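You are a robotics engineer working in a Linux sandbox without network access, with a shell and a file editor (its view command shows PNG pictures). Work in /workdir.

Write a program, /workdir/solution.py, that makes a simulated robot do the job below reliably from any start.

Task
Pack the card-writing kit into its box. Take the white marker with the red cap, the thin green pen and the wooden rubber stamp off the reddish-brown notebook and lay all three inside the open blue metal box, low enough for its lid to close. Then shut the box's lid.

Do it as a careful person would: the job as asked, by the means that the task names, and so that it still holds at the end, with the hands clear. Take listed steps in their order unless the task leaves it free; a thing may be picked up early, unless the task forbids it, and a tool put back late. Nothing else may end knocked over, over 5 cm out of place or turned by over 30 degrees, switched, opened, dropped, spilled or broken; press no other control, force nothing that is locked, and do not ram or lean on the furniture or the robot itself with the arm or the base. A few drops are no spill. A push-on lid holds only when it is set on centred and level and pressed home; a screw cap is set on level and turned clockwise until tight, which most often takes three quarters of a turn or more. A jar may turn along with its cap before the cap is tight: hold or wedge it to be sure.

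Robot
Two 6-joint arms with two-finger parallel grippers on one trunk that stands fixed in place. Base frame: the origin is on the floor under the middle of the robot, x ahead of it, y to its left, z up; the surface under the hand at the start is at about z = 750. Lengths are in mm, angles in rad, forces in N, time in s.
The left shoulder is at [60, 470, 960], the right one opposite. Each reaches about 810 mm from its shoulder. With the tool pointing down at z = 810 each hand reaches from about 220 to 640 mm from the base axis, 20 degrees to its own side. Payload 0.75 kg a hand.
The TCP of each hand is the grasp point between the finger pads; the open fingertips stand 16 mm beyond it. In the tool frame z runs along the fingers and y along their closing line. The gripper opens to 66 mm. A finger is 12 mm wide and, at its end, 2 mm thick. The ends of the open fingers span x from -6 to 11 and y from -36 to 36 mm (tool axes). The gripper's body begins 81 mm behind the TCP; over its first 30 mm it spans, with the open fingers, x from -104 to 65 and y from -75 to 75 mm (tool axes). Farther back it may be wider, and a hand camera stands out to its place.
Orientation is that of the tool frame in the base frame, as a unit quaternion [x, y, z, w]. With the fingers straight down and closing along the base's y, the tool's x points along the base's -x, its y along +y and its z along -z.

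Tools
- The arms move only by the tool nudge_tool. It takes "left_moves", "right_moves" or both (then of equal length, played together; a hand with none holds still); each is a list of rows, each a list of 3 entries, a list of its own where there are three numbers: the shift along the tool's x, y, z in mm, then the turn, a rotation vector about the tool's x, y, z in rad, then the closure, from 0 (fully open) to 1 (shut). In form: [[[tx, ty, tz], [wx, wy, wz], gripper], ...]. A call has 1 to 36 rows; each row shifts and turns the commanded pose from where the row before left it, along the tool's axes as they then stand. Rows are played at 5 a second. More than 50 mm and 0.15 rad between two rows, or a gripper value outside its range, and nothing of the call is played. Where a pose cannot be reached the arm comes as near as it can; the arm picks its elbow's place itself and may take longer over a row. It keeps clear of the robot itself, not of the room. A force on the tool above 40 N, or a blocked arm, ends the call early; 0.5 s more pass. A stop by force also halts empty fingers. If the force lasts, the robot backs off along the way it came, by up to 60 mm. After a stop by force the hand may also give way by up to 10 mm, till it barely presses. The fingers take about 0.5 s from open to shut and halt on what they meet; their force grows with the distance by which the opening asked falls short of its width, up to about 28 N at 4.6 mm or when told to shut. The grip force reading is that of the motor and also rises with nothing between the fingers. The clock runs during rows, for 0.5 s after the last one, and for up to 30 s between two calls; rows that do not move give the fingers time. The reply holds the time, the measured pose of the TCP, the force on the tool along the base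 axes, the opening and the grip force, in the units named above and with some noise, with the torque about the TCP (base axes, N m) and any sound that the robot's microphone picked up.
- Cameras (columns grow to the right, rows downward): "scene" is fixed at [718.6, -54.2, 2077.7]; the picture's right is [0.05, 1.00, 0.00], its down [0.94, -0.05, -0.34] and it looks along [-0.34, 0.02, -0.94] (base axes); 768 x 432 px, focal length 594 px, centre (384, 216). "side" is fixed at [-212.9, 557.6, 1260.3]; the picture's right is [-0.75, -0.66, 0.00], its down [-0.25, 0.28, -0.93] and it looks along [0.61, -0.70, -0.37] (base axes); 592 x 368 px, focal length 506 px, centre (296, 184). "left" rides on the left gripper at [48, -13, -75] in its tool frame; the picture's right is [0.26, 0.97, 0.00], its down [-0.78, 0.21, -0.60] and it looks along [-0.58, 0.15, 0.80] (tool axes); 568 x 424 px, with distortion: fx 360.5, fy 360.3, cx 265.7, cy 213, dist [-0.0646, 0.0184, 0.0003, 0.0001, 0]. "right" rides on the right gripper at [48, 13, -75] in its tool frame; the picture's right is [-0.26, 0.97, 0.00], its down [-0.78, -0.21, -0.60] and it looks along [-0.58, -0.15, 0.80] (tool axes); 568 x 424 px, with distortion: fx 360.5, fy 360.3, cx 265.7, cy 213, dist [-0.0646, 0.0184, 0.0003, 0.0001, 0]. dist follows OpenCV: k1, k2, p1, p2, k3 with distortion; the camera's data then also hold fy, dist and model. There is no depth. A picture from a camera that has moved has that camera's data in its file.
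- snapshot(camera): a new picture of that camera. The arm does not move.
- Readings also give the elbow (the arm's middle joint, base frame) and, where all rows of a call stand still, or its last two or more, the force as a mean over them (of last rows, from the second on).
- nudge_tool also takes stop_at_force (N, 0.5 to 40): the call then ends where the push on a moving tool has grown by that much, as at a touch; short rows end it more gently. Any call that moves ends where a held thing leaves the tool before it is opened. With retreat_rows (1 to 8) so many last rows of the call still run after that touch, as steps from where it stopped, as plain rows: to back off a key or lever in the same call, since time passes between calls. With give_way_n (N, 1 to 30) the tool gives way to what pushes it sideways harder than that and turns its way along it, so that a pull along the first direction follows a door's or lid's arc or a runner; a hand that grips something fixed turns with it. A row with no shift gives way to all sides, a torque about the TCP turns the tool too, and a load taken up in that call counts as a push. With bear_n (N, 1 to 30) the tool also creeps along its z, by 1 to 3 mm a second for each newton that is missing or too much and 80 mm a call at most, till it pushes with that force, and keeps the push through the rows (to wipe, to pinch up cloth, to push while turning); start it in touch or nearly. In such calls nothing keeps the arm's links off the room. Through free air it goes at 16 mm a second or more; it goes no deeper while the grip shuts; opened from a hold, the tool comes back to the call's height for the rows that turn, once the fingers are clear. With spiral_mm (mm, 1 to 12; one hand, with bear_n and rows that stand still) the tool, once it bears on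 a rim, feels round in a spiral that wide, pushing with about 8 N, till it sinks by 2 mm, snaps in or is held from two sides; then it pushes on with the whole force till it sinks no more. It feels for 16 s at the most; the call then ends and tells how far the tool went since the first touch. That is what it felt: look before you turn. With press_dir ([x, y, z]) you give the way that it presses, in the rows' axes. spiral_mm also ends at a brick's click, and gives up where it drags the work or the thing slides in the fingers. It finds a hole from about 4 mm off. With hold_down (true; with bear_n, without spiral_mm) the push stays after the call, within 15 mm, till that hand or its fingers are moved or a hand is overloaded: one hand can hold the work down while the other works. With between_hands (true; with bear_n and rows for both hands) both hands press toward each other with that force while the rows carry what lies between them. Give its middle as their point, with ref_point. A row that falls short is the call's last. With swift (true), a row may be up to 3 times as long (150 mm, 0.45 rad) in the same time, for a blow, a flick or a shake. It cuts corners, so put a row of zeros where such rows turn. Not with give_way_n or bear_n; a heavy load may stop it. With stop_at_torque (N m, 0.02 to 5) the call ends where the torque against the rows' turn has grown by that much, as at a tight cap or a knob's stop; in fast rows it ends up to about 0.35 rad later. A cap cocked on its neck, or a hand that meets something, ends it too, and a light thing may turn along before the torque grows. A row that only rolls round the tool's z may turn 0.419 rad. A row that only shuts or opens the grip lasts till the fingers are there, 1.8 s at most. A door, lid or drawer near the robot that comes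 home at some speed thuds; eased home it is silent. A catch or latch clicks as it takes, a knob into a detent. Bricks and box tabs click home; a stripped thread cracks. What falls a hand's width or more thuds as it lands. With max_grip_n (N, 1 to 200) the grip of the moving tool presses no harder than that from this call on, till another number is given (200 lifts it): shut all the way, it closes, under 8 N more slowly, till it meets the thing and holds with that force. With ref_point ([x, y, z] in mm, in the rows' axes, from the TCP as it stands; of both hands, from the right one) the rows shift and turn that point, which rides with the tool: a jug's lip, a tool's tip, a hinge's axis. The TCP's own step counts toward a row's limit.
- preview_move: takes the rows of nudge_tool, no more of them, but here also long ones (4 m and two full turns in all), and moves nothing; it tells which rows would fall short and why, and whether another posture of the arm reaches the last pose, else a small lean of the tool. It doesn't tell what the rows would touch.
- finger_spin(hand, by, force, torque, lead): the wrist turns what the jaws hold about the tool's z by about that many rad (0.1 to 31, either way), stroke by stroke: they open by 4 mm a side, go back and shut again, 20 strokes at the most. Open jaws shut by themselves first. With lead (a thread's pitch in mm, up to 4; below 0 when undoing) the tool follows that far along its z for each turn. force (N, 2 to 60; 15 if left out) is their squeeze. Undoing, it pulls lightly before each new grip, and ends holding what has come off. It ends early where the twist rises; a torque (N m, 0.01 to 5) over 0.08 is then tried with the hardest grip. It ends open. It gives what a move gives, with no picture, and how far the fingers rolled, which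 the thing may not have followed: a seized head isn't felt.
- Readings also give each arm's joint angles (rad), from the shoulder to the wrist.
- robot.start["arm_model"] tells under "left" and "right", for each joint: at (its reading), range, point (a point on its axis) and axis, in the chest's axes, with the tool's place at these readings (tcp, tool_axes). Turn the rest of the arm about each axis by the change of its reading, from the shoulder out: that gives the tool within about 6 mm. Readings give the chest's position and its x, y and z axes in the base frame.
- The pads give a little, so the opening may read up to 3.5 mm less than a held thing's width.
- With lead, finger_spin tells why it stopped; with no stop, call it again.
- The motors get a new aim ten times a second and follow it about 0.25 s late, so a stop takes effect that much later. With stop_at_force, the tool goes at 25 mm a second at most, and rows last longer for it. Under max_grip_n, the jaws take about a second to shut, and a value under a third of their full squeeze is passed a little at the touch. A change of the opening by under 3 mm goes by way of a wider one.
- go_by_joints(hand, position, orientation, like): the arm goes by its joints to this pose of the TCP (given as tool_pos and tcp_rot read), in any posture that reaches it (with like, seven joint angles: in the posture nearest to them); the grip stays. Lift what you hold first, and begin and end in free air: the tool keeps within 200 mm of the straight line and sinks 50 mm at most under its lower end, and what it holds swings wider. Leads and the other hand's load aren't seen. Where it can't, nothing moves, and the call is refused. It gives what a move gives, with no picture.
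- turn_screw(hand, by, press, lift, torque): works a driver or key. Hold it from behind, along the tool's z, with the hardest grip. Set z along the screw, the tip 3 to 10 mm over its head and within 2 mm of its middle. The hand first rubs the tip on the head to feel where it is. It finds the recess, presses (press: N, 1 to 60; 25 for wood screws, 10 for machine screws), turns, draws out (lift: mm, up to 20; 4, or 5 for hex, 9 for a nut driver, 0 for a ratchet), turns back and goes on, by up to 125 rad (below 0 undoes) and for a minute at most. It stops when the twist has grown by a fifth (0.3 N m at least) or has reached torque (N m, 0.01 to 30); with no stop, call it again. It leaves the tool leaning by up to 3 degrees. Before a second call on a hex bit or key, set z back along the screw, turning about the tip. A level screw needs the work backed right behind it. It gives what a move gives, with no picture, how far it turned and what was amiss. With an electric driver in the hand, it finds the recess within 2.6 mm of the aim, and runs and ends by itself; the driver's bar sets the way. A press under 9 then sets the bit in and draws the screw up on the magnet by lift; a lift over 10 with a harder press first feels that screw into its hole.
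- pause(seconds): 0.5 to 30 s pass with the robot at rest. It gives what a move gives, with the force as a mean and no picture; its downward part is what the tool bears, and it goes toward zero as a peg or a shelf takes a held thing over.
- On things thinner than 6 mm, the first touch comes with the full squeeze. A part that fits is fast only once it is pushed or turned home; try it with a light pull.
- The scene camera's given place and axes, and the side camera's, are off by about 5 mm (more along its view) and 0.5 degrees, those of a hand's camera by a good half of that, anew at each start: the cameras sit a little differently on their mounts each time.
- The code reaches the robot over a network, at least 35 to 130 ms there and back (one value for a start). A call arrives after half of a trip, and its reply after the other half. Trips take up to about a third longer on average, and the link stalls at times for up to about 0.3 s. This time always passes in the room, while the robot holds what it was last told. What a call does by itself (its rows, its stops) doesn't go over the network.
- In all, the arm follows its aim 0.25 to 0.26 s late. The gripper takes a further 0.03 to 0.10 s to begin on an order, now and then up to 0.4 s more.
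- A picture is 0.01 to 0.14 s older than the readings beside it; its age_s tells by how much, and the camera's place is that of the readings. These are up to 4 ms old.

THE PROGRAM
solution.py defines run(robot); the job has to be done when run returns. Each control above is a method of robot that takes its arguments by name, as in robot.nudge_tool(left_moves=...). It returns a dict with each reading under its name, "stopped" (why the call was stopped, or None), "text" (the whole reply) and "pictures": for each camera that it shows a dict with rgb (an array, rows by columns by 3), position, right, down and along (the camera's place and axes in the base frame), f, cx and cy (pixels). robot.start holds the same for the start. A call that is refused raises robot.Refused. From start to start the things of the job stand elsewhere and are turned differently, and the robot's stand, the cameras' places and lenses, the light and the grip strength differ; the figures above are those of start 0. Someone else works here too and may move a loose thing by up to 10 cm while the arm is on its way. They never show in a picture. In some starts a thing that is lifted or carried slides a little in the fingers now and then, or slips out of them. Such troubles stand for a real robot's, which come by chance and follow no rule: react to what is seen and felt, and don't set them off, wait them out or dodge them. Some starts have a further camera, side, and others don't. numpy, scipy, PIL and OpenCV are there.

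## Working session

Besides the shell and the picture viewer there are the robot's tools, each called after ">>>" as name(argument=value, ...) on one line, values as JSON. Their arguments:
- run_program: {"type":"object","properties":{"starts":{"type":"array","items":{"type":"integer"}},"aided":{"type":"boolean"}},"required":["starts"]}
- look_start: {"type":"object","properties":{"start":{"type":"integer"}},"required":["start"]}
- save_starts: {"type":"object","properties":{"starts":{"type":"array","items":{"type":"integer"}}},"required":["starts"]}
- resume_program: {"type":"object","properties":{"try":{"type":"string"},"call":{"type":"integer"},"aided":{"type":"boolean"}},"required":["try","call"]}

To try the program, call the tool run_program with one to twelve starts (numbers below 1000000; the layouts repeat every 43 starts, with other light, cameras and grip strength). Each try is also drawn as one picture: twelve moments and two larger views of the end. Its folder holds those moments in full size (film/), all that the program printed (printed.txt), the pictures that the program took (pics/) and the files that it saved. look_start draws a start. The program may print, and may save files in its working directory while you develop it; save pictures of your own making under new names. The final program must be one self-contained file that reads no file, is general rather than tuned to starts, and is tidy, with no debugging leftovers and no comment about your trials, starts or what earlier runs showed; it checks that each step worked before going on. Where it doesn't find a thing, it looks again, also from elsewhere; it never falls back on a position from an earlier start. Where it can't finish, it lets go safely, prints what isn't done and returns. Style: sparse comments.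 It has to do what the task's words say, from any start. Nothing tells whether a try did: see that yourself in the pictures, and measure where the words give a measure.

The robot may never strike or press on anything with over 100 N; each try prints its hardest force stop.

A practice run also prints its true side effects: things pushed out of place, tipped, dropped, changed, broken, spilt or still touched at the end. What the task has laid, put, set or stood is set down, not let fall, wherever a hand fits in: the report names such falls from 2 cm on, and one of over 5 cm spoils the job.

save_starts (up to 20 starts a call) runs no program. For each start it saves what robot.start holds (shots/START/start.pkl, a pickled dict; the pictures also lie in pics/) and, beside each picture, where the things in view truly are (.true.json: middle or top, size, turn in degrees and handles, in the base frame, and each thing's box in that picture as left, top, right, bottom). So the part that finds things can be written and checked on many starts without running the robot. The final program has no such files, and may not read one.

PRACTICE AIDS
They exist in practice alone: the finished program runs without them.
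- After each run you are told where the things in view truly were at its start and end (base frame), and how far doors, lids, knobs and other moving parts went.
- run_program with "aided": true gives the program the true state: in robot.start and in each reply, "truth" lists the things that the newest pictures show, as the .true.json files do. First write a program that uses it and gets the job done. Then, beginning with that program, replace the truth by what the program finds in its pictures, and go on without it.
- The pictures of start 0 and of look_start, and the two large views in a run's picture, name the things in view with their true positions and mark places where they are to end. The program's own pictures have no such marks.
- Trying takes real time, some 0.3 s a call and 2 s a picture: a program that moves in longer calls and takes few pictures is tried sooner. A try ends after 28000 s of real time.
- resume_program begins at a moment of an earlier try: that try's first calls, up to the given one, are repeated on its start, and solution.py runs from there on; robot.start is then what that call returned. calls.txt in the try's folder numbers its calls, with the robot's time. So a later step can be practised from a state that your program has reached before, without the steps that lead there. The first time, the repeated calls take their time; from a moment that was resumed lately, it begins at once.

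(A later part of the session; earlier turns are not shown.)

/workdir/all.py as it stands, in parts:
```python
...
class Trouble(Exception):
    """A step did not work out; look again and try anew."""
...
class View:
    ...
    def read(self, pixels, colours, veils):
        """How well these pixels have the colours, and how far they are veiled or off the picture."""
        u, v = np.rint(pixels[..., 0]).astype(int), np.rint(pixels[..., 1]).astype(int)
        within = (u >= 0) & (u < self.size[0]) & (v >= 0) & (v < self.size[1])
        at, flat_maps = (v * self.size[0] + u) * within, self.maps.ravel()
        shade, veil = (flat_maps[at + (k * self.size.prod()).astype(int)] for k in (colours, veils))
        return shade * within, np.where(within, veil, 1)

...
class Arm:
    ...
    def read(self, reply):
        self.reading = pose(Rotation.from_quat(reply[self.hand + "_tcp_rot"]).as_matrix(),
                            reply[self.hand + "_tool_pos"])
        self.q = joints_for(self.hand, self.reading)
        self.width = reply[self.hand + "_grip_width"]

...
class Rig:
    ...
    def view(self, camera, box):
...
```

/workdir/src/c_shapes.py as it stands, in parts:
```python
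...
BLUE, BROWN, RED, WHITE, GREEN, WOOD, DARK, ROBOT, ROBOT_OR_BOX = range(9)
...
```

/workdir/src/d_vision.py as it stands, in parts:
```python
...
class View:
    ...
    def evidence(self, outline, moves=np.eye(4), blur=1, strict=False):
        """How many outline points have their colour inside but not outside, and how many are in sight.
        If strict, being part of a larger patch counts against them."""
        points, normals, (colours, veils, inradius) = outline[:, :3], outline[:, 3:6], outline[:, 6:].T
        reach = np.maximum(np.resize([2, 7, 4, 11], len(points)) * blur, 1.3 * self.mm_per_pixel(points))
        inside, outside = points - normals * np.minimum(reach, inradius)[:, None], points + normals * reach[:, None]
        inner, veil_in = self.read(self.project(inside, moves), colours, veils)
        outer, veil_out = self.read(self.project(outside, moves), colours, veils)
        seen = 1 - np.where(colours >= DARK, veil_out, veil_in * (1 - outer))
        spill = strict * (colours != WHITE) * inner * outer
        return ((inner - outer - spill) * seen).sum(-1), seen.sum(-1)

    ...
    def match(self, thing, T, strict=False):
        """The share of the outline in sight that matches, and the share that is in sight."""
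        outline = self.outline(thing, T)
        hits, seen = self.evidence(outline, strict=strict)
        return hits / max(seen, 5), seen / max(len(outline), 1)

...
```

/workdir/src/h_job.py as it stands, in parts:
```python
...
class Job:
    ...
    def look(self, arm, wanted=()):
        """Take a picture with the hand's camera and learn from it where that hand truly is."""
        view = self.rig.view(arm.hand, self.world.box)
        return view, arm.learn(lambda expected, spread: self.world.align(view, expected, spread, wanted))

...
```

```bash
cd /workdir && cat src/g_plan.py
```

```text
# ---------------------------------------------------------------- planning

AMPLE, HOPELESS = 26.0, -25.0
PASS_COST = 7.0
Move = namedtuple("Move", "score pose way index")
Pass = namedtuple("Pass", "score giver_pose take")


def backed(T, way, distance):
    return moved(T, np.multiply.outer(distance, way))


def opening_for(grip):
    return min(grip.width + 28, FULL_OPEN)


def on_lid(box, angle, x, back):
    """Fingertip frames on the lid's outer face, back mm from its front edge; they keep the box's axes."""
    return box @ lid_frame(angle) @ shift(x, back - LID_REACH, LID_THICK) @ turn("x", angle)


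class Planner:
    """Scores are the room that a move leaves, in mm and up to AMPLE, less what speaks against it.
    After a failure, whim lets other choices come first."""

    def __init__(self, rig, world):
        self.rig, self.world = rig, world
        self.whim = 0.0

    def varied(self, costs):
        return costs + RANDOM.uniform(0, self.whim, np.shape(costs))

    def room(self, arm, q, opening, item=None, grip=None, low=False, others=None, lid=True):
        """item is being handled, and held if grip is given; low lets the fingers down to the floor."""
        balls = arm.balls(q, opening)
        floor = (balls[..., FINGER_BALLS:, 2] - balls[..., FINGER_BALLS:, 3]).min(-1) - TABLE_Z - 35
        balls[..., :FINGER_BALLS, 3] -= 7
        if grip is not None:
            load = placed(arm.pose_at(q) @ inverse(grip), item.balls - [0, 0, 0, 10])
            balls = np.concatenate([balls, load], -2)
        room = np.minimum(floor, block_gap(balls, self.world.blocks(lid)))
        if not low:
            room = np.minimum(room, (balls[..., 2] - balls[..., 3]).min(-1) - TABLE_Z - BOOK_HEIGHT)
        for thing in self.world.items:
            if thing is not item and thing in self.world.known():
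                near = balls[..., :FINGER_BALLS + 18, :] if low else balls
                room = np.minimum(room, ball_gap(near, placed(thing.pose, thing.balls)) + 4)
        return room if others is None else np.minimum(room, ball_gap(balls, others))

    def comfort(self, arm, poses, *state, **options):
        q = arm.joints(poses)
        margin = leeway(q)
        score = np.full(margin.shape, -200.0)
        fit = margin > 0.02
        if fit.any():
            score[fit] = (np.minimum(self.room(arm, q[fit], *state, **options), AMPLE)
                          - 50 * np.maximum(0.16 - margin[fit], 0))
        return score

    def ranked(self, arm, poses, costs, depths, *state, **options):
        """The best of these tool poses, each with the best way to come at it."""
        there, costs = self.comfort(arm, poses, *state, low=True, **options), self.varied(costs)
        top = np.argsort(costs - there)[:25]
        axial = -poses[top, :3, 2]
        ways = np.stack([axial * 0 + UP, (axial + UP) / norm(axial + UP)[:, None], axial], 1)
        along = moved(poses[top, None, None], ways[:, :, None] * np.array(depths)[:, None])
        on_way = self.comfort(arm, along, *state, low=True, **options).min(2) + 3
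        score = np.minimum(on_way, there[top, None])
        best = (score + 0.1 * on_way - [0, 0.5, 1]).argmax(1)
        moves = [Move(score[n, w] - costs[k], poses[k], ways[n, w], k) for n, (k, w) in enumerate(zip(top, best))]
        return sorted(moves, key=lambda move: -move.score)

    def picks(self, arm, item):
        poses = item.pose @ np.array([grip.pose for grip in item.picks])
        tips = carry(poses, [(PAD_MIDDLE, y, TIP) for y in (-20, 20)])[..., 2].min(1)
        sound = (poses[:, 2, 2] < -0.7) & (tips > self.world.floor_at(item.pose[:3, 3]) - 3)
        costs, openings = np.array([(grip.cost, opening_for(grip)) for grip in item.picks]).T
        moves = []
        for opening in np.unique(openings):
            moves += self.ranked(arm, poses, costs + 500 * ~(sound & (openings == opening)), (25, 50, 80), opening, item)
        return sorted(moves, key=lambda move: -move.score)

    def crowding(self, item, balls):
        """The cost of laying the item, as these balls, on or near the others."""
        costs = 0
        for other in self.world.items:
            if other is not item and other in self.world.known():
                apart = ball_gap(balls, placed(other.pose, other.balls))
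                costs = costs + np.clip(8 - apart, 0, 12) + 6 * (apart < 0)
        return costs

    def spots_in_box(self, item):
        """Poses in which the item may lie in the box, and their costs. Pens leave the middle free."""
        rod = isinstance(item, Rod)
        if rod:
            x, y, yaw = grid((-32, 0, 32), range(-54, 55, 9), (0, 180, -18, 18, 162, 198))
        else:
            x, y, yaw = grid(range(-66, 67, 22), range(-33, 34, 11), range(0, 360, 30))
        level = self.world.box.pose @ shift(x, y, BOX_FLOOR) @ turn("z", rad(yaw))
        balls = placed(level @ item.lying[0][0], item.balls)
        inside = abs(carry(inverse(self.world.box.pose), balls[..., :3])[..., :2])
        to_wall = (BOX_HALF - 6 - inside - balls[..., 3:]).min((1, 2))
        costs = (0.6 * np.maximum(16 - to_wall, 0) + rod * 0.18 * np.maximum(45 - inside[..., 1].min(1), 0)
                 + self.crowding(item, balls))
        keep = to_wall > 6
        return (np.concatenate([level[keep] @ rest for rest, _ in item.lying]),
                np.concatenate([costs[keep] + cost for _, cost in item.lying]))

    def spots_on_notebook(self, item):
        x, y, yaw = grid((-40, 0, 40), (-40, 0, 40), range(0, 360, 30))
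        level = self.world.notebook.pose @ shift(x, y, BOOK_HEIGHT) @ turn("z", rad(yaw))
        poses = np.concatenate([level @ rest for rest in [item.rests[0]] + [rest for rest, _ in item.lying]])
        balls = placed(poses, item.balls)
        inside = abs(carry(inverse(self.world.notebook.pose), balls[..., :3])[..., :2])
        return poses, np.maximum(inside - BOOK_HALF + 10, 0).max((1, 2)) + self.crowding(item, balls)

    def placing(self, arm, item, grip, spots):
        poses, costs = spots[0] @ grip.pose, spots[1]
        upright = poses[:, 2, 2] < -0.78
        if not upright.any():
            return Move(-200, None, None, None)
        return self.ranked(arm, poses[upright], costs[upright], (25, 55, 90, 140), grip.width + 10, item, grip.pose)[0]

    def hands_apart(self, giver, grip, takes):
        """The room between the two hands while the taker comes in and the giver goes away."""
        taker = self.rig.other(giver)
        steps = shift(z=-np.array([0, 15, 35]))[:, None]
        holding = placed(grip.pose, hand_balls(giver.hand, grip.width))
        leaving = placed(grip.pose @ steps, hand_balls(giver.hand, grip.width + 16))
        poses = np.array([take.pose for take in takes])
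        coming = placed(poses @ steps, np.array([hand_balls(taker.hand, opening_for(take)) for take in takes]))
        taken = placed(poses, np.array([hand_balls(taker.hand, take.width) for take in takes]))
        return np.minimum(ball_gap(coming, holding), ball_gap(taken, leaving)).min(0)

    def passing(self, giver, item, grip, onward):
        """Where the hands best meet; onward scores how well each take can then be set down."""
        taker = self.rig.other(giver)
        apart = self.hands_apart(giver, grip, item.takes)
        worth = {k: min(AMPLE, 1.6 * apart[k] + 6, onward(take) + 4) - self.varied(take.cost)
                 for k, take in enumerate(item.takes) if apart[k] > 2}
        x, y, z, yaw, roll = grid((300, 345, 390), (-50, 0, 50), (880, 930, 980, 1030),
                                  (0, -25, 25, 180, 155, 205), (-55, -42, -30, 30, 42, 55))
        middle = item.balls[:, :3].mean(0)
        places = shift(x, y, z) @ turn("z", rad(yaw)) @ turn("x", rad(roll)) @ shift(*-middle)
        giving = self.comfort(giver, places @ grip.pose @ shift(z=-np.array([0, 70]))[:, None], grip.width + 16, item)
        giving = np.minimum(giving.min(0), self.comfort(giver, places @ grip.pose, grip.width, item, grip.pose))
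        costs = self.varied((z - 880) / 40 + abs(x - 360) / 40)
        top = np.argsort(costs - giving)[:150]
        best = Pass(-200, None, None)
        for k in sorted(worth, key=worth.get, reverse=True)[:8]:
            take = item.takes[k]
            poses = places[top] @ take.pose @ shift(z=-np.array([0, 70]))[:, None]
            taking = self.comfort(taker, poses, opening_for(take), item).min(0)
            looks_down = -(poses[0] @ taker.mount)[:, 2, 2]
            clutter = 8 * (1 - looks_down) + 30 * np.maximum(0.6 - looks_down, 0)
            score = np.minimum(giving[top], taking) - costs[top] - clutter + worth[k] - AMPLE + 4
            if score.max() > best.score:
                best = Pass(score.max(), places[top[score.argmax()]] @ grip.pose, take)
        return best

    def onward(self, arm, item, spots):
        known = {}

        def score(take):
            grip = take._replace(pose=item.regarded(take.pose))
            key = (grip.pose.round(2) + 0.0).tobytes()
            if key not in known:
                known[key] = self.placing(arm, item, grip, spots).score
            return known[key]
        return score

    def delivering(self, arm, item, grip, spots, onward):
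        """The score of the best way from this grip into the box, and its pass if it has one."""
        direct = self.placing(arm, item, grip, spots).score
        if direct < AMPLE - PASS_COST - 4:
            meeting = self.passing(arm, item, grip, onward)
            if meeting.score - PASS_COST > direct:
                return meeting.score - PASS_COST, meeting
        return direct, None

    def fetching(self, item):
        """The arm and pick that start the best way into the box."""
        spots, best = self.spots_in_box(item), (-np.inf,)
        for arm in self.rig.arms.values():
            onward = self.onward(self.rig.other(arm), item, spots)
            for pick in self.picks(arm, item)[:14]:
                if pick.score < -5 - self.whim or 1.5 * pick.score + AMPLE < best[0]:
                    break
                rest = self.delivering(arm, item, item.picks[pick.index], spots, onward)[0]
                if rest > HOPELESS and 1.5 * pick.score + rest > best[0]:
                    best = 1.5 * pick.score + rest, arm, pick
        if len(best) == 1:
            raise Trouble(f"no hand gets the {item.name} into the box")
        return best[1:]

    def lowering(self):
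        """The arm and the tool poses by which shut fingers come down behind the lid and tip it over."""
        start = self.world.lid_angle
        angles = np.linspace(start + rad(18), max(start - rad(55), 0), 8)[:, None]
        x, lean, heading, roll = grid((-100, -70, 70, 100), (20, 40, 60, 80), range(0, 360, 30), range(0, 360, 45))
        stance = turn("z", rad(heading)) @ turn("y", rad(lean)) @ turn("z", rad(roll)) @ DOWN @ shift(x=-PAD_MIDDLE, z=-TIP)
        poses = on_lid(self.world.box.pose, angles, x, 32) @ stance
        lid = [block(np.eye(4), (-123, -LID_REACH, -1), (123, 0, LID_THICK)),
               block(np.eye(4), (-55, -100, 0), (55, -74, 46))]
        in_lid = inverse(self.world.box.pose @ lid_frame(np.minimum(angles, start))) @ poses
        best = (-np.inf,)
        for arm in self.rig.arms.values():
            balls = placed(in_lid, hand_balls(arm.hand, 0))
            play = np.minimum(block_gap(balls[0], lid) + 8, block_gap(balls[..., FINGER_BALLS - 8:, :], lid).min(0) + 14)
            there = self.comfort(arm, np.concatenate([poses, backed(poses[[0, -1]], UP, 55)]), 0, lid=False).min(0)
            score = np.minimum(there, play) - self.varied(lean / 10 + abs(x) / 40)
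            score[abs(np.diff(arm.joints(poses), axis=0)).max((0, 2)) > 0.5] = -200
            if score.max() > best[0]:
                best = score.max(), arm, poses[:, score.argmax()]
        if best[0] < 0:
            raise Trouble("no hand reaches the lid")
        return best[1:]

    def pressing(self):
        """The arm and the move that bring shut fingers down on the front of the closed lid."""
        x, back, yaw, tilt = grid((-85, -60, 60, 85), (20, 40, 60), range(0, 360, 30), (0, 20))
        poses = (on_lid(self.world.box.pose, 0, x, back) @ turn("z", rad(yaw)) @ turn("y", rad(tilt))
                 @ DOWN @ shift(z=-TIP))
        costs = tilt / 5 + abs(x) / 30 + back / 8
        moves = {arm: self.ranked(arm, poses, costs, (25, 60), 0, lid=False)[0] for arm in self.rig.arms.values()}
        arm = max(moves, key=lambda each: moves[each].score)
        if moves[arm].score < 0:
            raise Trouble("no hand reaches the lid")
        return arm, moves[arm]

    def lookouts(self, spot):
        """Arms and poses from which a hand's camera sees the spot from various sides."""
        for yaw in rad([0, 70, -70, 140, -140]):
            back, z = grid((80, 130, 190), (1000, 1050))
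            poses = shift(spot[0], spot[1], z) @ turn("z", yaw) @ shift(-back) @ DOWN
            scores = {arm: self.comfort(arm, poses, FULL_OPEN) for arm in self.rig.arms.values()}
            arm = max(scores, key=lambda each: scores[each].max())
            if scores[arm].max() > 15:
                yield arm, poses[scores[arm].argmax()]

    def vantage(self, arm, T, balls, most):
        """The tool pose T, slid to its camera's side to bring the balls into the picture if there is room."""
        beyond = placed(inverse(T), balls)[:, [0, 3]].sum(1).max() - 20
        poses = T @ shift(x=np.linspace(np.clip(beyond, 0, most), 0, 4))
        room = self.comfort(arm, poses, FULL_OPEN, others=self.surroundings(arm)[1])
        return poses[(np.minimum(room, 16) - np.arange(4)).argmax()]

    def surroundings(self, arm):
        """How the arm's hand stands, and the other arm as balls."""
        other = self.rig.other(arm)
        others = other.balls(other.q, other.width)
        if other.load:
            others = np.vstack([others, placed(other.load_pose, other.load.balls)])
        return (max(arm.width, arm.opening), arm.load, arm.grip and arm.grip.pose), others

    def way_out(self, arm):
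        """The end of a short straight retreat, or None if the hand stands in the clear."""
        state, others = self.surroundings(arm)
        if self.room(arm, arm.q, *state, others=others) > 30:
            return None
        axial = -arm.pose[:3, 2]
        ways = np.array([axial, (axial + UP) / norm(axial + UP), UP])
        poses = moved(arm.pose, ways[:, None] * np.array([15, 35, 70])[:, None])
        return poses[self.comfort(arm, poses, *state, low=True, others=others).sum(1).argmax(), -1]

    def route(self, arm, goal):
        """A fine joint path to the goal that keeps clear of everything."""
        state, others = self.surroundings(arm)
        start, end = arm.q, arm.joints(goal)
        if leeway(end) < -0.03:
            raise Trouble(f"the {arm.hand} arm doesn't reach there")
        ends = self.room(arm, np.array([start, end]), *state, others=others)

        def through(vias, count):
            t = np.linspace(0, 1, count)[:, None]
            a, b = vias[..., :1, :], vias[..., 1:, :]
            return (1 - t) ** 3 * start + 3 * t * (1 - t) * ((1 - t) * a + t * b) + t ** 3 * end

        def judge(vias):
            q = through(vias, 36)
            tips = tool_pose(arm.hand, q)[..., :3, 3]
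            way = np.concatenate([0 * tips[:, :1, 0], norm(np.diff(tips, axis=1)).cumsum(1)], 1)
            wanted = np.minimum(np.minimum(ends[0] + 0.3 * way, ends[1] + 0.3 * (way[:, -1:] - way)), 35)
            lack = np.maximum(wanted - self.room(arm, q, *state, others=others), 0)
            beyond = np.maximum(-leeway(q) - 0.03, 0).max(1)
            off_table = np.maximum(280 - tips[..., 0], 0).mean(1) * bool(arm.load)
            length = way[:, -1] + 60 * norm(np.diff(q, axis=1)).sum(1)
            return length + 25 * lack.max(1) + 100 * lack.mean(1) + 5000 * beyond + 5 * off_table, lack.max(1)

        best = straight = start + np.outer([1 / 3, 2 / 3], end - start)
        if judge(best[None])[1][0] > 4:
            trials = np.array([straight + [0, -back, -up, 0, up + back, 0]
                               for back in (0, 0.2, 0.5) for up in (0, 0.2, 0.45)])
            for scale in (0.3, 0.25, 0.2, 0.15, 0.1, 0.07, 0.05, 0.03):
                cost, lack = judge(trials)
                best, short = trials[cost.argmin()], lack[cost.argmin()]
                trials = np.concatenate([best[None], best + RANDOM.normal(0, scale, (40, 2, 6))])
            if short > 22:
                raise Trouble(f"the {arm.hand} arm finds no free way")
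        return through(best, 100)[1:]
```

```bash
cd /workdir && cat src/h_job.py; cat build.py; cat devtail.py
```

```text
# ---------------------------------------------------------------- the job

TRIES = 6


class Job:
    def __init__(self, robot):
        self.rig, self.world = Rig(robot), World()
        self.planner = Planner(self.rig, self.world)
        self.arms = list(self.rig.arms.values())
        self.failures = dict.fromkeys(self.world.items + [self.world.box], 0)
        self.subject, self.shut = self.world.box, False

    def travel(self, arm, goal):
        self.rig.follow(arm, self.planner.route(arm, goal), 26 if arm.load else 36)

    def park(self, arm):
        """Wait beside the work, out of the fixed camera's way and with the hand's camera on it."""
        side = SIDE[arm.hand]
        goal = shift(215, 300 * side, 1070) @ turn("z", -side * rad(55)) @ DOWN
        arm.opening = FULL_OPEN
        if differs(arm.pose, goal, 45, 0.5):
            self.travel(arm, goal)

    def survey(self, radius=200):
        self.world.survey(self.rig.view("scene", self.world.box), radius)

    def check_box(self, planned):
        self.survey()
        if differs(planned, self.world.box.pose, 6, rad(3)):
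            raise Trouble("the box has moved")

    def look(self, arm, wanted=()):
        """Take a picture with the hand's camera and learn from it where that hand truly is."""
        view = self.rig.view(arm.hand, self.world.box)
        return view, arm.learn(lambda expected, spread: self.world.align(view, expected, spread, wanted))

    def overview(self):
        for arm in self.arms:
            self.park(arm)
        view = self.rig.view("scene", self.world.box)
        if self.world.box.pose is not None:
            self.world.gauge_lid(view)
        self.world.survey(view, 200)

    def find(self, thing, closely=False):
        """Look farther afield, and then with the hands' cameras from all sides until the thing is plain."""
        if thing.pose is None:
            self.survey(450)
        if thing.pose is not None and not closely:
            return
        best, found = 0, thing.pose
        for arm, goal in self.planner.lookouts(self.world.last_seen.get(thing, (400, 0))):
            self.park(self.rig.other(arm))
            self.travel(arm, goal)
            thing.pose = None
            view, _ = self.look(arm, [thing])
            clarity = 0 if thing.pose is None else np.prod(view.match(thing, thing.pose, strict=True))
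            if clarity > best:
                best, found = clarity, thing.pose
            thing.pose = found
            if best > (0.8 if isinstance(thing, Stamp) else 0.4):
                break
        if thing.pose is None:
            raise Trouble(f"the {thing.name} is not to be seen")

    def hold(self, arm, item, grip, way_back):
        """Shut the fingers and check that the item is between them."""
        self.rig.set_opening(arm, 0)
        if abs(arm.width - grip.width + 1.5) > 6:
            self.rig.set_opening(arm, opening_for(grip))
            self.rig.glide(arm, [backed(arm.pose, way_back, 75)])
            raise Trouble(f"the {arm.hand} hand missed the {item.name}")
        x, _, z = (inverse(item.pose @ grip.pose) @ arm.pose)[:3, 3]
        arm.load, arm.grip = item, grip._replace(pose=item.regarded(grip.pose @ shift(x, 0, z)))
        self.world.held.add(item)

    def forget_load(self, arm):
        item, arm.load, arm.grip = arm.load, None, None
        self.world.held.discard(item)
        self.world.last_seen[item] = arm.pose[:3, 3]

    def pick(self, item):
        arm, move = self.planner.fetching(item)
        rig, grip, box = self.rig, item.picks[move.index], self.world.box.pose
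        goal, planned = move.pose, item.pose
        self.park(rig.other(arm))
        arm.opening = opening_for(grip)
        self.travel(arm, backed(goal, move.way, 80))
        self.check_box(box)
        for heights in ((50, 32), (9,)):
            self.look(arm, [item])
            if item.pose is not None and isinstance(item, Stamp):
                item.pose = min(item.pose @ turn("z", np.array([0, np.pi])), key=lambda T: norm(gap(planned, T)[3:]))
            if item.pose is None or differs(planned, item.pose, 14, rad(14)):
                raise Trouble(f"the {item.name} is not where it was")
            goal = item.pose @ grip.pose
            rig.glide(arm, backed(goal, move.way, np.array(heights)), 10, 9 if heights[-1] < 10 else np.inf)
        if carry(goal, [(PAD_MIDDLE, 0, TIP)])[0, 2] < self.world.floor_at(item.pose[:3, 3]) + 5:
            rig.approach(arm, [backed(goal, UP, 4)])
            rig.feel_down(arm, 12)
        else:
            rig.approach(arm, [goal])
        self.hold(arm, item, grip, move.way)
        lifted = backed(arm.pose, UP, 10)
        rig.glide(arm, [lifted, backed(lifted, move.way, 65)])

    def measure_load(self, giver, taker):
        """Find the held item in the picture of the other hand's camera. It may have swung between the pads."""
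        item, pivot, axis = giver.load, giver.pose[:3, 3], giver.pose[:3, 1]
        view, _ = self.look(taker)
        spread = loose(5, rad(2.5)) + block_diag(np.zeros((3, 3)), np.outer(axis, axis) * rad(12) ** 2)
        lever = np.eye(6)
        lever[:3, 3:] = np.cross(giver.load_pose[:3, 3] - pivot, np.eye(3))
        for width, needed in ((1, 0.75), (4, 0.65), (1, 0.5)):
            item.pose = giver.load_pose
            for scale, blur in ((width, 2), (0.3, 1)):
                item.pose = view.climb(view.outline(item, item.pose), pivot, spread * scale, 1000, blur) @ item.pose
            view.fit([item], [lever @ spread @ lever.T])
            share, in_sight = view.match(item, item.pose)
            if share > needed and in_sight > 0.15:
                giver.grip = giver.grip._replace(pose=inverse(item.pose) @ giver.pose)
                return
        raise Trouble(f"the {item.name} is not to be seen in the {giver.hand} hand")

    def pass_over(self, giver, meeting):
        rig, item, take = self.rig, giver.load, meeting.take
        taker = rig.other(giver)
        self.park(taker)
        self.travel(giver, meeting.giver_pose)
        planned, balls = giver.load_pose @ take.pose, placed(giver.load_pose, item.balls)
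        self.travel(taker, self.planner.vantage(taker, planned @ shift(z=-70), balls, 35))
        self.measure_load(giver, taker)
        goal = item.pose @ take.pose
        if self.planner.hands_apart(giver, giver.grip, [take])[0] < -2 or differs(planned, goal, 35, rad(20)):
            raise Trouble(f"the {item.name} has shifted in the fingers")
        taker.opening = opening_for(take)
        rig.glide(taker, goal @ shift(z=-np.array([60, 36])), 10)
        rig.approach(taker, goal @ shift(z=-np.array([14, 0])))
        self.hold(taker, item, take, -taker.pose[:3, 2])
        width, giver.load, giver.grip = giver.grip.width, None, None
        rig.set_opening(giver, width + 16)
        rig.glide(giver, [giver.pose @ shift(z=-70)])
        self.park(giver)
        rig.set_opening(taker, 0)
        return taker

    def set_down(self, arm, spots):
        rig, item, grip, box = self.rig, arm.load, arm.grip, self.world.box.pose
        move = self.planner.placing(arm, item, grip, spots)
        if move.score < HOPELESS:
            raise Trouble(f"the {arm.hand} hand finds no place for the {item.name}")
        self.park(rig.other(arm))
        self.travel(arm, backed(move.pose, move.way, 140))
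        self.check_box(box)
        rig.glide(arm, [backed(move.pose, move.way, 85)])
        self.check_box(box)
        above = backed(move.pose, UP, 12)
        rig.approach(arm, [backed(above, move.way, 45), backed(above, move.way, 15), above])
        rig.feel_down(arm, 22)
        self.forget_load(arm)
        item.pose = item.at_rest(move.pose @ inverse(grip.pose))
        rig.set_opening(arm, grip.width + 10)
        clear = backed(move.pose, move.way, np.array([90, 140]))
        lookout = self.planner.vantage(arm, clear[-1], placed(item.pose, item.balls), 60)
        rig.glide(arm, [backed(arm.pose, UP, 20), *clear, lookout])
        rig.set_opening(arm, FULL_OPEN)
        self.look(arm, [item])

    def deliver(self, arm):
        item, planner = arm.load, self.planner
        spots = planner.spots_in_box(item)
        onward = planner.onward(self.rig.other(arm), item, spots)
        score, meeting = planner.delivering(arm, item, arm.grip, spots, onward)
        if score < HOPELESS or self.failures[item] >= TRIES:
            self.set_down(arm, planner.spots_on_notebook(item))
            raise Trouble(f"the {item.name} had to be put back")
        if meeting:
            arm = self.pass_over(arm, meeting)
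        self.set_down(arm, planner.spots_in_box(item))

    def lower_lid(self):
        """Tip the lid slowly past its balance; its own weight takes it down."""
        arm, poses = self.planner.lowering()
        rig, box = self.rig, self.world.box.pose
        arm.opening = 0
        self.travel(arm, backed(poses[0], UP, 55))
        self.check_box(box)
        rig.glide(arm, [backed(poses[0], UP, 35)])
        rig.approach(arm, poses[:1])
        rig.glide(arm, poses[1:], 7)
        rig.glide(arm, [backed(poses[-1], UP, 55)])
        self.world.lid_angle = 0
        self.world.box.parts = box_parts(0)

    def press_lid(self):
        """Press the lid home and feel that it lies level with the rim."""
        arm, move = self.planner.pressing()
        rig, box = self.rig, self.world.box.pose
        arm.opening = 0
        self.travel(arm, backed(move.pose, move.way, 60))
        self.check_box(box)
        rig.glide(arm, [backed(move.pose, UP, 16)], 8)
        height = rig.feel_down(arm, 30)
        rig.glide(arm, [backed(arm.pose, move.way, 60)])
        self.park(arm)
        if height is None or height > move.pose[2, 3] + 10:
            raise Trouble("the lid does not lie on the rim")
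        self.shut = True

    def step(self):
        """Do the next part of the job, going by what is seen and felt. False when nothing is left to try."""
        world = self.world
        for arm in self.arms:
            if arm.load:
                self.subject = arm.load
                self.deliver(arm)
                return True
        self.overview()
        if self.failures[world.box] >= TRIES:
            return False
        self.subject = world.box
        self.find(world.box)
        self.find(world.notebook)
        waiting = [item for item in world.items if not world.packed(item)]
        if not waiting:
            (self.lower_lid if world.lid_angle else self.press_lid)()
            return not self.shut
        waiting = [item for item in waiting if self.failures[item] < TRIES]
        if not waiting or not world.lid_angle:
            return False
        self.subject = item = waiting[0]
        for arm in self.arms:
            self.look(arm)
        self.find(item, closely=isinstance(item, Stamp) and (item.toppled or self.failures[item] > 0))
        if not world.packed(item):
            self.pick(item)
        return True

    def recover(self):
        """See what the hands still hold, and draw them back into the clear."""
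        self.failures[self.subject] += 1
        self.planner.whim = 2.0 * (self.failures[self.subject] - 1)
        for arm in self.arms:
            if arm.load:
                with suppress(Trouble):
                    self.rig.set_opening(arm, 0)
                if arm.width < 3:
                    arm.load.pose = None
                    self.forget_load(arm)
        for arm in sorted(self.arms, key=lambda each: bool(each.load)):
            goal = self.planner.way_out(arm)
            if goal is not None:
                with suppress(Trouble):
                    self.rig.glide(arm, [goal], 10)

    def undone(self):
        left = [f"the {item.name} is not in the box" for item in self.world.items if not self.world.packed(item)]
        return left + ["the lid is not shut"] * (not self.shut)


def run(robot):
    job = Job(robot)
    for _ in range(60):
        try:
            if not job.step():
                break
        except Trouble as trouble:
            print(f"Trying again: {trouble}.")
            job.recover()
    undone = job.undone()
    print("Not done: " + "; ".join(undone) + "." if undone else "The kit is packed and the lid is shut.")
import glob,sys
s=''.join(open(f).read() for f in sorted(glob.glob('/workdir/src/*.py')))
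for extra in sys.argv[1:]: s+=open(extra).read()
open('/workdir/solution.py','w').write(s);compile(s,'solution.py','exec');print(len(s.split('\n')),'lines')


# ---- development only
import pickle, time, traceback, faulthandler
np.set_printoptions(precision=1, suppress=True, linewidth=220)
_LOG = open('log.txt', 'w'); _S = {'t': 0.0, 'n': 0, 'calls': 0, 'truth': {}, 'shots': [], 'dump': lambda: None}
def say(*a): print('%5.1f c%d' % (_S['t'], _S['calls']), *a, file=_LOG, flush=True)
def six(x): return np.r_[x[:3], np.degrees(x[3:])]
def desc(T):
    if T is None: return 'None'
    return '(%.0f %.0f %.0f) tilt%.0f yaw%.0f' % (*T[:3, 3], np.degrees(np.arccos(np.clip(abs(T[2, 2]), 0, 1))), np.degrees(np.arctan2(-T[1, 0], -T[0, 0])))
class Spy:
    def __init__(s, robot): s.r = robot; s.start = robot.start; s.Refused = robot.Refused
    def __getattr__(s, name):
        def call(**k):
            r = getattr(s.r, name)(**k); _S['calls'] += 1
            _S['t'] = r.get('time', _S['t'])
            extra = [l for l in r['text'].split('\n') if l and not l.startswith(('left', 'right', 'chest', 'time', 'stops so far', 'truth'))]
            if name != 'snapshot':
                _S['last'] = r
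                if extra or r['stopped']: say('   TEXT', r['stopped'], extra)
            else: _S['pic'] = (k['camera'], r['pictures'][k['camera']])
            if r.get('truth') and name == 'snapshot':
                tr = r['truth']; tr = tr['things'] if isinstance(tr, dict) and 'things' in tr else tr
                _S['truth'] = {t['name']: t for t in tr}
            return r
        return call
def wrap(cls, name, before=None, after=None):
    f = getattr(cls, name)
    def g(self, *a, **k):
        if before: before(self, *a, **k)
        out = f(self, *a, **k)
        if after: after(self, out, *a, **k)
        return out
    setattr(cls, name, g)
def keep(view, things, tag):
    im = view.rgb[..., ::-1].astype(np.uint8).copy()
    for t in things:
        if t.pose is None: continue
        for u, v in view.project(view.outline(t, t.pose)[:, :3]):
            if abs(u) < 3000 and abs(v) < 3000: cv2.circle(im, (int(u * 16), int(v * 16)), 12 if tag == 'scene' else 22, (0, 255, 255), -1, cv2.LINE_AA, 4)
    cv2.putText(im, 'c%d %s' % (_S['calls'], tag), (105 if tag == 'scene' else 5, 18), 0, .6, (255, 0, 255), 2)
    cv2.imwrite('o%03d_%s.jpg' % (_S['calls'], tag), im)
def _state(job):
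    return dict(calls=_S['calls'], poses={t.name: t.pose for t in [job.world.box, job.world.notebook] + job.world.items}, held=[t.name for t in job.world.held], lid=job.world.lid_angle,
                last_seen={t.name: p for t, p in job.world.last_seen.items()}, keep_out=job.world.keep_out,
                arms={h: dict(vars(a), doubt=a.doubt.copy(), load=a.load and a.load.name, grip=a.grip and tuple(a.grip)) for h, a in job.rig.arms.items()})
def _view(self, out, *a): _S['view'] = out; _S['pre'] = _state(_S['job'])
wrap(Rig, 'view', after=_view)
wrap(Job, '__init__', before=lambda job, robot: _S.update(job=job), after=lambda job, out, robot: say('mounts', *[a.mount[:3, 3] - (inverse(a.reading) @ camera_pose(robot.start['pictures'][a.hand]))[:3, 3] for a in job.arms]))
def _shot(kind):
    pic = dict(_S['pic'][1]); pic['rgb'] = cv2.imencode('.png', pic['rgb'])[1]
    _S['shots'].append(dict(_S['pre'], kind=kind, camera=_S['pic'][0], pic=pic, truth=_S['truth'], post=_state(_S['job'])))
def _look(job, out, arm, wanted=()):
    v = _S['view']; _shot('look'); pre = _S['pre']['arms'][arm.hand]['bias']
    was = nudged(tool_pose(arm.hand, arm.q + pre[:6]), pre[6:])
    say('look', arm.hand, out[1], desc(arm.pose), 'innov', six(gap(was, arm.pose)), 'dq', np.degrees(arm.bias[:6]), 'c', six(arm.bias[6:]), ' '.join('%s %.2f/%.2f' % (t.name[0], *v.match(t, t.pose)) for t in job.world.known()))
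    for t in wanted: say('     ', t.name, desc(t.pose))
    keep(v, job.world.known(), arm.hand)
wrap(Job, 'look', None, _look)
_N = {'cash box': 'b', 'cash box lid': 'l', 'notebook': 'n', 'marker pen': 'm', 'pen': 'p', 'rubber stamp': 's'}
def _survey(w, out, v, *a, **k):
    _shot('survey')
    say('survey lid %.0f' % np.degrees(w.lid_angle), ' | '.join('%s %s %.2f/%.2f' % (t.name[0], desc(t.pose), *v.match(t, t.pose)) for t in w.known()))
    if _S['truth']: say('   truth', ' | '.join('%s (%.0f %.0f %.0f) %s' % (s, *_S['truth'][n]['centre'], _S['truth'][n].get('yaw')) for n, s in _N.items() if n in _S['truth']))
    keep(v, w.known(), 'scene')
wrap(World, 'survey', None, _survey)
def _ml0(job, giver, taker): _S['was'] = giver.load_pose
def _ml(job, out, giver, taker):
    it = giver.load; x = gap(_S['was'], it.pose); R = taker.pose[:3, :3].T
    say('load', it.name, 'moved in taker axes', R @ x[:3], np.degrees(R @ x[3:]), '%.2f/%.2f' % _S['view'].match(it, it.pose)); keep(_S['view'], [it] + job.world.known(), taker.hand); _S['shots'][-1].update(kind='load', post=_state(job))
wrap(Job, 'measure_load', _ml0, _ml)
def _follow(rig, out, arm, path, speed, most=0): say('   follow', arm.hand[0], desc(arm.pose), 'miss', six(gap(tool_pose(arm.hand, path[-1]), arm.reading)), 'w', arm.width, 'F', _S['last'][arm.hand + '_force'])
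wrap(Rig, 'follow', after=_follow)
wrap(Rig, 'raise_aim', after=lambda rig, out, arm, o: say('   step %.1f' % o, arm.pose[:3, 3], 'F', _S['last'][arm.hand + '_force']))
wrap(Rig, 'set_opening', after=lambda rig, out, arm, o: say('   opening', arm.hand[0], o, arm.width, _S['last'][arm.hand + '_gripper_force']))
def _fetch(p, out, item):
    arm, pick = out; say('PLAN', item.name, arm.hand, 'pick %.0f' % pick.score, desc(pick.pose))
wrap(Planner, 'fetching', after=_fetch)
wrap(Planner, 'lowering', after=lambda p, out: say('PLAN lid', out[0].hand, len(out[1]), desc(out[1][0]), desc(out[1][-1])))
wrap(Planner, 'pressing', after=lambda p, out: say('PLAN press', out[0].hand, desc(out[1].pose)))
wrap(Job, 'pass_over', before=lambda job, arm, m: say('PASS', arm.hand, '%.0f' % m.score, desc(m.giver_pose)))
wrap(Job, 'set_down', before=lambda job, arm, s: say('SET_DOWN', arm.hand))
wrap(Job, 'hold', after=lambda job, out, arm, item, grip, w: say('HOLD', arm.hand, 'off', six(gap(np.eye(4), inverse(item.pose @ grip.pose) @ arm.pose))))
wrap(Job, 'forget_load', before=lambda job, arm: say('LET GO', desc(arm.load_pose)))
_ti = Trouble.__init__
def _trouble(self, *a): say('TROUBLE', *a); Exception.__init__(self, *a)
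Trouble.__init__ = _trouble
_run = run
def run(robot):
    t0 = time.time(); faulthandler.dump_traceback_later(3600, exit=True, file=_LOG)
    try: _run(Spy(robot))
    except Exception: say(traceback.format_exc()); print(traceback.format_exc()[-600:])
    finally:
        faulthandler.cancel_dump_traceback_later(); pickle.dump(_S["shots"], open('shots.pkl', 'wb')); print('sim %.0f s, real %.0f s, cpu %.0f s, %d calls' % (_S['t'], time.time() - t0, time.process_time(), _S['calls']))
```

```bash
cd /workdir && ls; ls -d */ | head -50; cat lg.sh; cat st1.py
```

```text
D.pkl
G.npy
all.py
build.py
cal.pkl
dev.py
devtail.py
e1.py
ed.py
exp1.py
exphead.py
fitrod.py
fitstamp.py
fr1.py
fr2.py
lg.sh
lib.py
mkresume.py
mock.py
mont.py
ov.py
pics
rs.py
runs
sc1.py
sc2.py
sc3.py
shots
solution.py
src
src_v1
src_v2
src_v3
st1.py
stampposes.pkl
stampviews.pkl
stampviews.py
start0
study.py
sv.py
t1.py
t2.py
t3.py
t4.py
t5.py
t6.py
t7.py
t8.py
t9.py
tab.py
tab2.py
u1.py
u2.py
u3.py
u4.py
u5.py
u6.py
u7.py
u8.py
v
w1.py
w2.py
w3.py
w4.py
w5.py
w6.py
w7.py
pics/
runs/
shots/
src/
src_v1/
src_v2/
src_v3/
start0/
v/
#!/bin/bash
# lg.sh run lo hi [pattern to drop]
awk -v lo=$2 -v hi=$3 '{c=substr($2,2)+0; if(c>=lo&&c<=hi)print}' runs/$1/log.txt | grep -vE "${4:-^XXX}" | sed 's/  */ /g' | cut -c1-${W:-210}
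import glob,re,sys,numpy as np,collections
D=collections.defaultdict(list)
for pat in sys.argv[1:]:
  for f in glob.glob(f'runs/{pat}/log.txt'):
    for l in open(f):
        if ' survey ' in l:
            for k,z,s,v in re.findall(r'(\w) \(\S+ \S+ (\S+)\) tilt\S+ yaw\S+ (\S+)/(\S+)',l):
                if float(v)>.3:D['scene',k,'box' if k in 'mps' and (float(z)<763 or (k=='s' and float(z)>765)) else ''].append(float(s))
        elif ' look ' in l:
            z=float(re.findall(r'\(\S+ \S+ (\S+)\)',l)[0])
            for k,s,v in re.findall(r' ([bnmps]) (-?\d\.\d\d)/(\d\.\d\d)',l):
                if float(v)>.3:D['far' if z>1000 else 'near',k,''].append(float(s))
for k in sorted(D): print(k,len(D[k]),np.percentile(D[k],[0,3,10,50,90]).round(2))
```

```bash
cd /workdir && python3 - <<'E'
import glob,re
rows=[]
for f in sorted(glob.glob('runs/01[34]*/log.txt')):
    L=open(f).read().split('\n')
    item=None
    for i,l in enumerate(L):
        m=re.search(r'PLAN (marker|pen|stamp)',l)
        if m:item=m.group(1)
        if 'LET GO' in l:
            for l2 in L[i:i+12]:
                if ' look ' in l2:
                    m=re.search(r' %s (-?\d\.\d\d)/(\d\.\d\d)'%item[0],l2)
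                    rows.append((f.split('/')[1],l2.split()[1],item,m and m.groups()));break
for it in ('marker','pen','stamp'):
    print(it,sorted([(r[3],r[0],r[1]) for r in rows if r[2]==it and r[3]])[:6],[r for r in rows if r[2]==it and not r[3]])
E
```

```text
marker [(('0.73', '0.97'), '014_start92', 'c70'), (('0.77', '0.73'), '014_start86', 'c62'), (('0.83', '0.51'), '013_start25', 'c50'), (('0.88', '0.45'), '013_start21', 'c39'), (('0.88', '0.99'), '014_start96', 'c57'), (('0.89', '1.00'), '013_start12', 'c29')] []
pen [(('0.66', '1.00'), '014_start90', 'c90'), (('0.73', '0.98'), '014_start86', 'c120'), (('0.81', '0.45'), '013_start3', 'c118'), (('0.84', '0.92'), '014_start93', 'c114'), (('0.86', '0.71'), '013_start21', 'c89'), (('0.86', '1.00'), '013_start12', 'c118')] []
stamp [(('0.62', '0.42'), '013_start9', 'c169'), (('0.80', '0.24'), '013_start25', 'c158'), (('0.81', '0.36'), '013_start3', 'c167'), (('0.93', '0.97'), '014_start91', 'c172'), (('0.95', '0.95'), '014_start96', 'c160'), (('0.95', '0.99'), '013_start21', 'c138')] []
```

```bash
cd /workdir && cat ed.py && python3 - <<'E'
import re
def sub(f,a,b):
    s=open(f).read(); assert s.count(a)==1,(f,a,s.count(a)); open(f,'w').write(s.replace(a,b))
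sub('src/d_vision.py','''        If strict, being part of a larger patch counts against them."""''','''        If strict, being part of a larger patch counts against them, except on the white table."""''')
sub('src/d_vision.py','''spill = strict * (colours != WHITE) * inner * outer''','''spill = strict * np.where(colours == WHITE, -0.45, 1) * inner * outer''')
sub('src/h_job.py','''        self.look(arm, [item])

    def deliver''','''        view, _ = self.look(arm, [item])
        share, in_sight = (0, 1) if item.pose is None else view.match(item, item.pose)
        if share < 0.3 and in_sight > 0.4:
            item.pose = None
            raise Trouble(f"the {item.name} is not where it was laid")

    def deliver''')
E
python3 build.py devtail.py && timeout 500 python3 mock.py 0 2>&1 | tail -5
```

```text
def sub(p,a,b):
    p='/workdir/src/'+p if '/' not in p and p!='devtail.py' else p
    s=open(p).read();assert s.count(a)==1,(p,a[:50],s.count(a));open(p,'w').write(s.replace(a,b))
def between(p,a,b,new):
    p='/workdir/src/'+p if '/' not in p and p!='devtail.py' else p
    s=open(p).read();i=s.index(a);j=s.index(b,i) if b else len(s);open(p,'w').write(s[:i]+new+s[j:])
1608 lines
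    ~~~~~~~~~~~~~^^^^^^^^^^^^^^^^^^^^^^^^^^^^^^^^^
  File "all.py", line 1405, in set_down
    share, in_sight = (0, 1) if item.pose is None else view.match(item, item.pose)
                                                       ^^^^^^^^^^
AttributeError: 'NoneType' object has no attribute 'match'
```

```bash
cd /workdir && cat mock.py; cat rs.py; cat sc2.py
```

```text
# logic smoke test: ideal arms, no vision
from lib import *
import sys
class Mock:
    class Refused(Exception): pass
    def __init__(s,start):
        s.start=start;s.T={h:pose(Rotation.from_quat(start[h+'_tcp_rot']).as_matrix(),start[h+'_tool_pos']) for h in HANDS};s.w={h:66. for h in HANDS};s.n=0;s.rows=0
    def nudge_tool(s,**k):
        (key,rows),=k.items();h=key.split('_')[0];s.n+=1;s.rows+=len(rows);assert 1<=len(rows)<=36
        for t,w,c in rows:
            assert norm(np.array(t))<=50 and norm(np.array(w))<=.15,(t,w)
            s.T[h]=s.T[h]@pose(cv2.Rodrigues(np.array(w,float))[0],t);s.w[h]=66*(1-c)
        r={'stopped':None,'text':''}
        for g in HANDS:
            r[g+'_tcp_rot']=Rotation.from_matrix(s.T[g][:3,:3]).as_quat();r[g+'_tool_pos']=s.T[g][:3,3].copy();r[g+'_grip_width']=max(s.w[g],s.width.get(g,0))
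        return r
    width={}
aim_range=lambda q:(q,q)
def hold(f):
    def g(job,arm,item,grip,way): job.rig.robot.width[arm.hand]=grip.width-2;return f(job,arm,item,grip,way)
    return g
Job.hold=hold(Job.hold);Job.look=lambda *a,**k:(None,True);World.survey=World.gauge_lid=Rig.view=lambda *a,**k:None
def ml(job,giver,taker): giver.load.pose=giver.load_pose
Job.measure_load=ml
Rig.feel_down=lambda rig,arm,most:rig.raise_aim(arm,-most/2-1)
init=Job.__init__
for i in map(int,sys.argv[1:]):
    s,T=dev.load(i)
    def ji(job,robot):
        init(job,robot);w=job.world
        for t in [w.box,w.notebook]+w.items:t.pose=truepose(t.name,T)
        w.fence()
    Job.__init__=ji;m=Mock(s);t0=time.time();run(m);print(i,m.n,'calls',m.rows,'rows %.0f s'%(time.time()-t0),flush=True)
from lib import *
def shots(run): return pickle.load(open(f'runs/{run}/shots.pkl','rb'))
def pic(s):
    p=dict(s['pic']);p['rgb']=cv2.imdecode(p['rgb'],1);return p
def restore(run,s,which=None):
    """A job in the state of this shot."""
    job=Job(Fake(dev.load(int(run.split('start')[1])%43)[0]));w=job.world;st=s[which] if which else s
    things={t.name:t for t in [w.box,w.notebook]+w.items}
    for n,T in st['poses'].items(): things[n].pose=T
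    w.held={things[n] for n in st['held']};w.lid_angle=st['lid'];w.box.parts=box_parts(w.lid_angle)
    w.last_seen={things[n]:p for n,p in st['last_seen'].items()};w.keep_out=st['keep_out']
    for h,a in st['arms'].items():
        arm=job.rig.arms[h];vars(arm).update(a);arm.doubt=a['doubt'].copy()
        arm.load=a['load'] and things[a['load']];arm.grip=a['grip'] and Grip(*a['grip'])
    class R:
        def snapshot(self,camera): return {'pictures':{camera:pic(s)}}
    job.rig.robot=R()
    return job,things
def at(run,c): return [s for s in shots(run) if s['calls']==c][0]
# relocate an item from nothing in saved shots
from rs import *
import sys
name=sys.argv[1];ims=[]
for a in sys.argv[2:]:
    run,cs=a.split(':');S={s['calls']:s for s in shots(run)}
    for c in cs.split(','):
        s=S[int(c)];job,th=restore(run,s,'post');w=job.world;v=job.rig.view(s['camera'],w.box);t=th[name];w.held.discard(t);was=t.pose;t.pose=None
        t0=time.time();w.locate(v,t,450)
        print(run,c,s['camera'],'was',was is not None and was[:3,3],'now',t.pose is not None and (t.pose[:3,3],'tilt %.0f'%np.degrees(np.arccos(t.pose[2,2])),'%.2f/%.2f'%v.match(t,t.pose,True)),'%.1fs'%(time.time()-t0))
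        im=paint(v,[t])
        if s['camera']=='scene':
            T=t.pose if t.pose is not None else was if was is not None else w.box.pose
            u,y=v.project(T[None,:3,3])[0].astype(int);k=4;im=paint(v,[t],k)[max(0,(y-40)*k):(y+40)*k,max(0,(u-53)*k):(u+53)*k]
        ims.append(cv2.resize(im,(318,240)))
cv2.imwrite('v/a.png',mont(ims,5))
```

```bash
cd /workdir && sed -i 's/Job.look=lambda \*a,\*\*k:(None,True)/Job.look=lambda *a,**k:(type("V",(),{"match":lambda *a:(1,1)})(),True)/' mock.py && timeout 500 python3 mock.py 0 2>&1 | tail -5
```

```text
Trying again: the right hand has met something.
Trying again: the right hand has met something.
Trying again: the right hand has met something.
The kit is packed and the lid is shut.
0 117 calls 1059 rows 49 s
```

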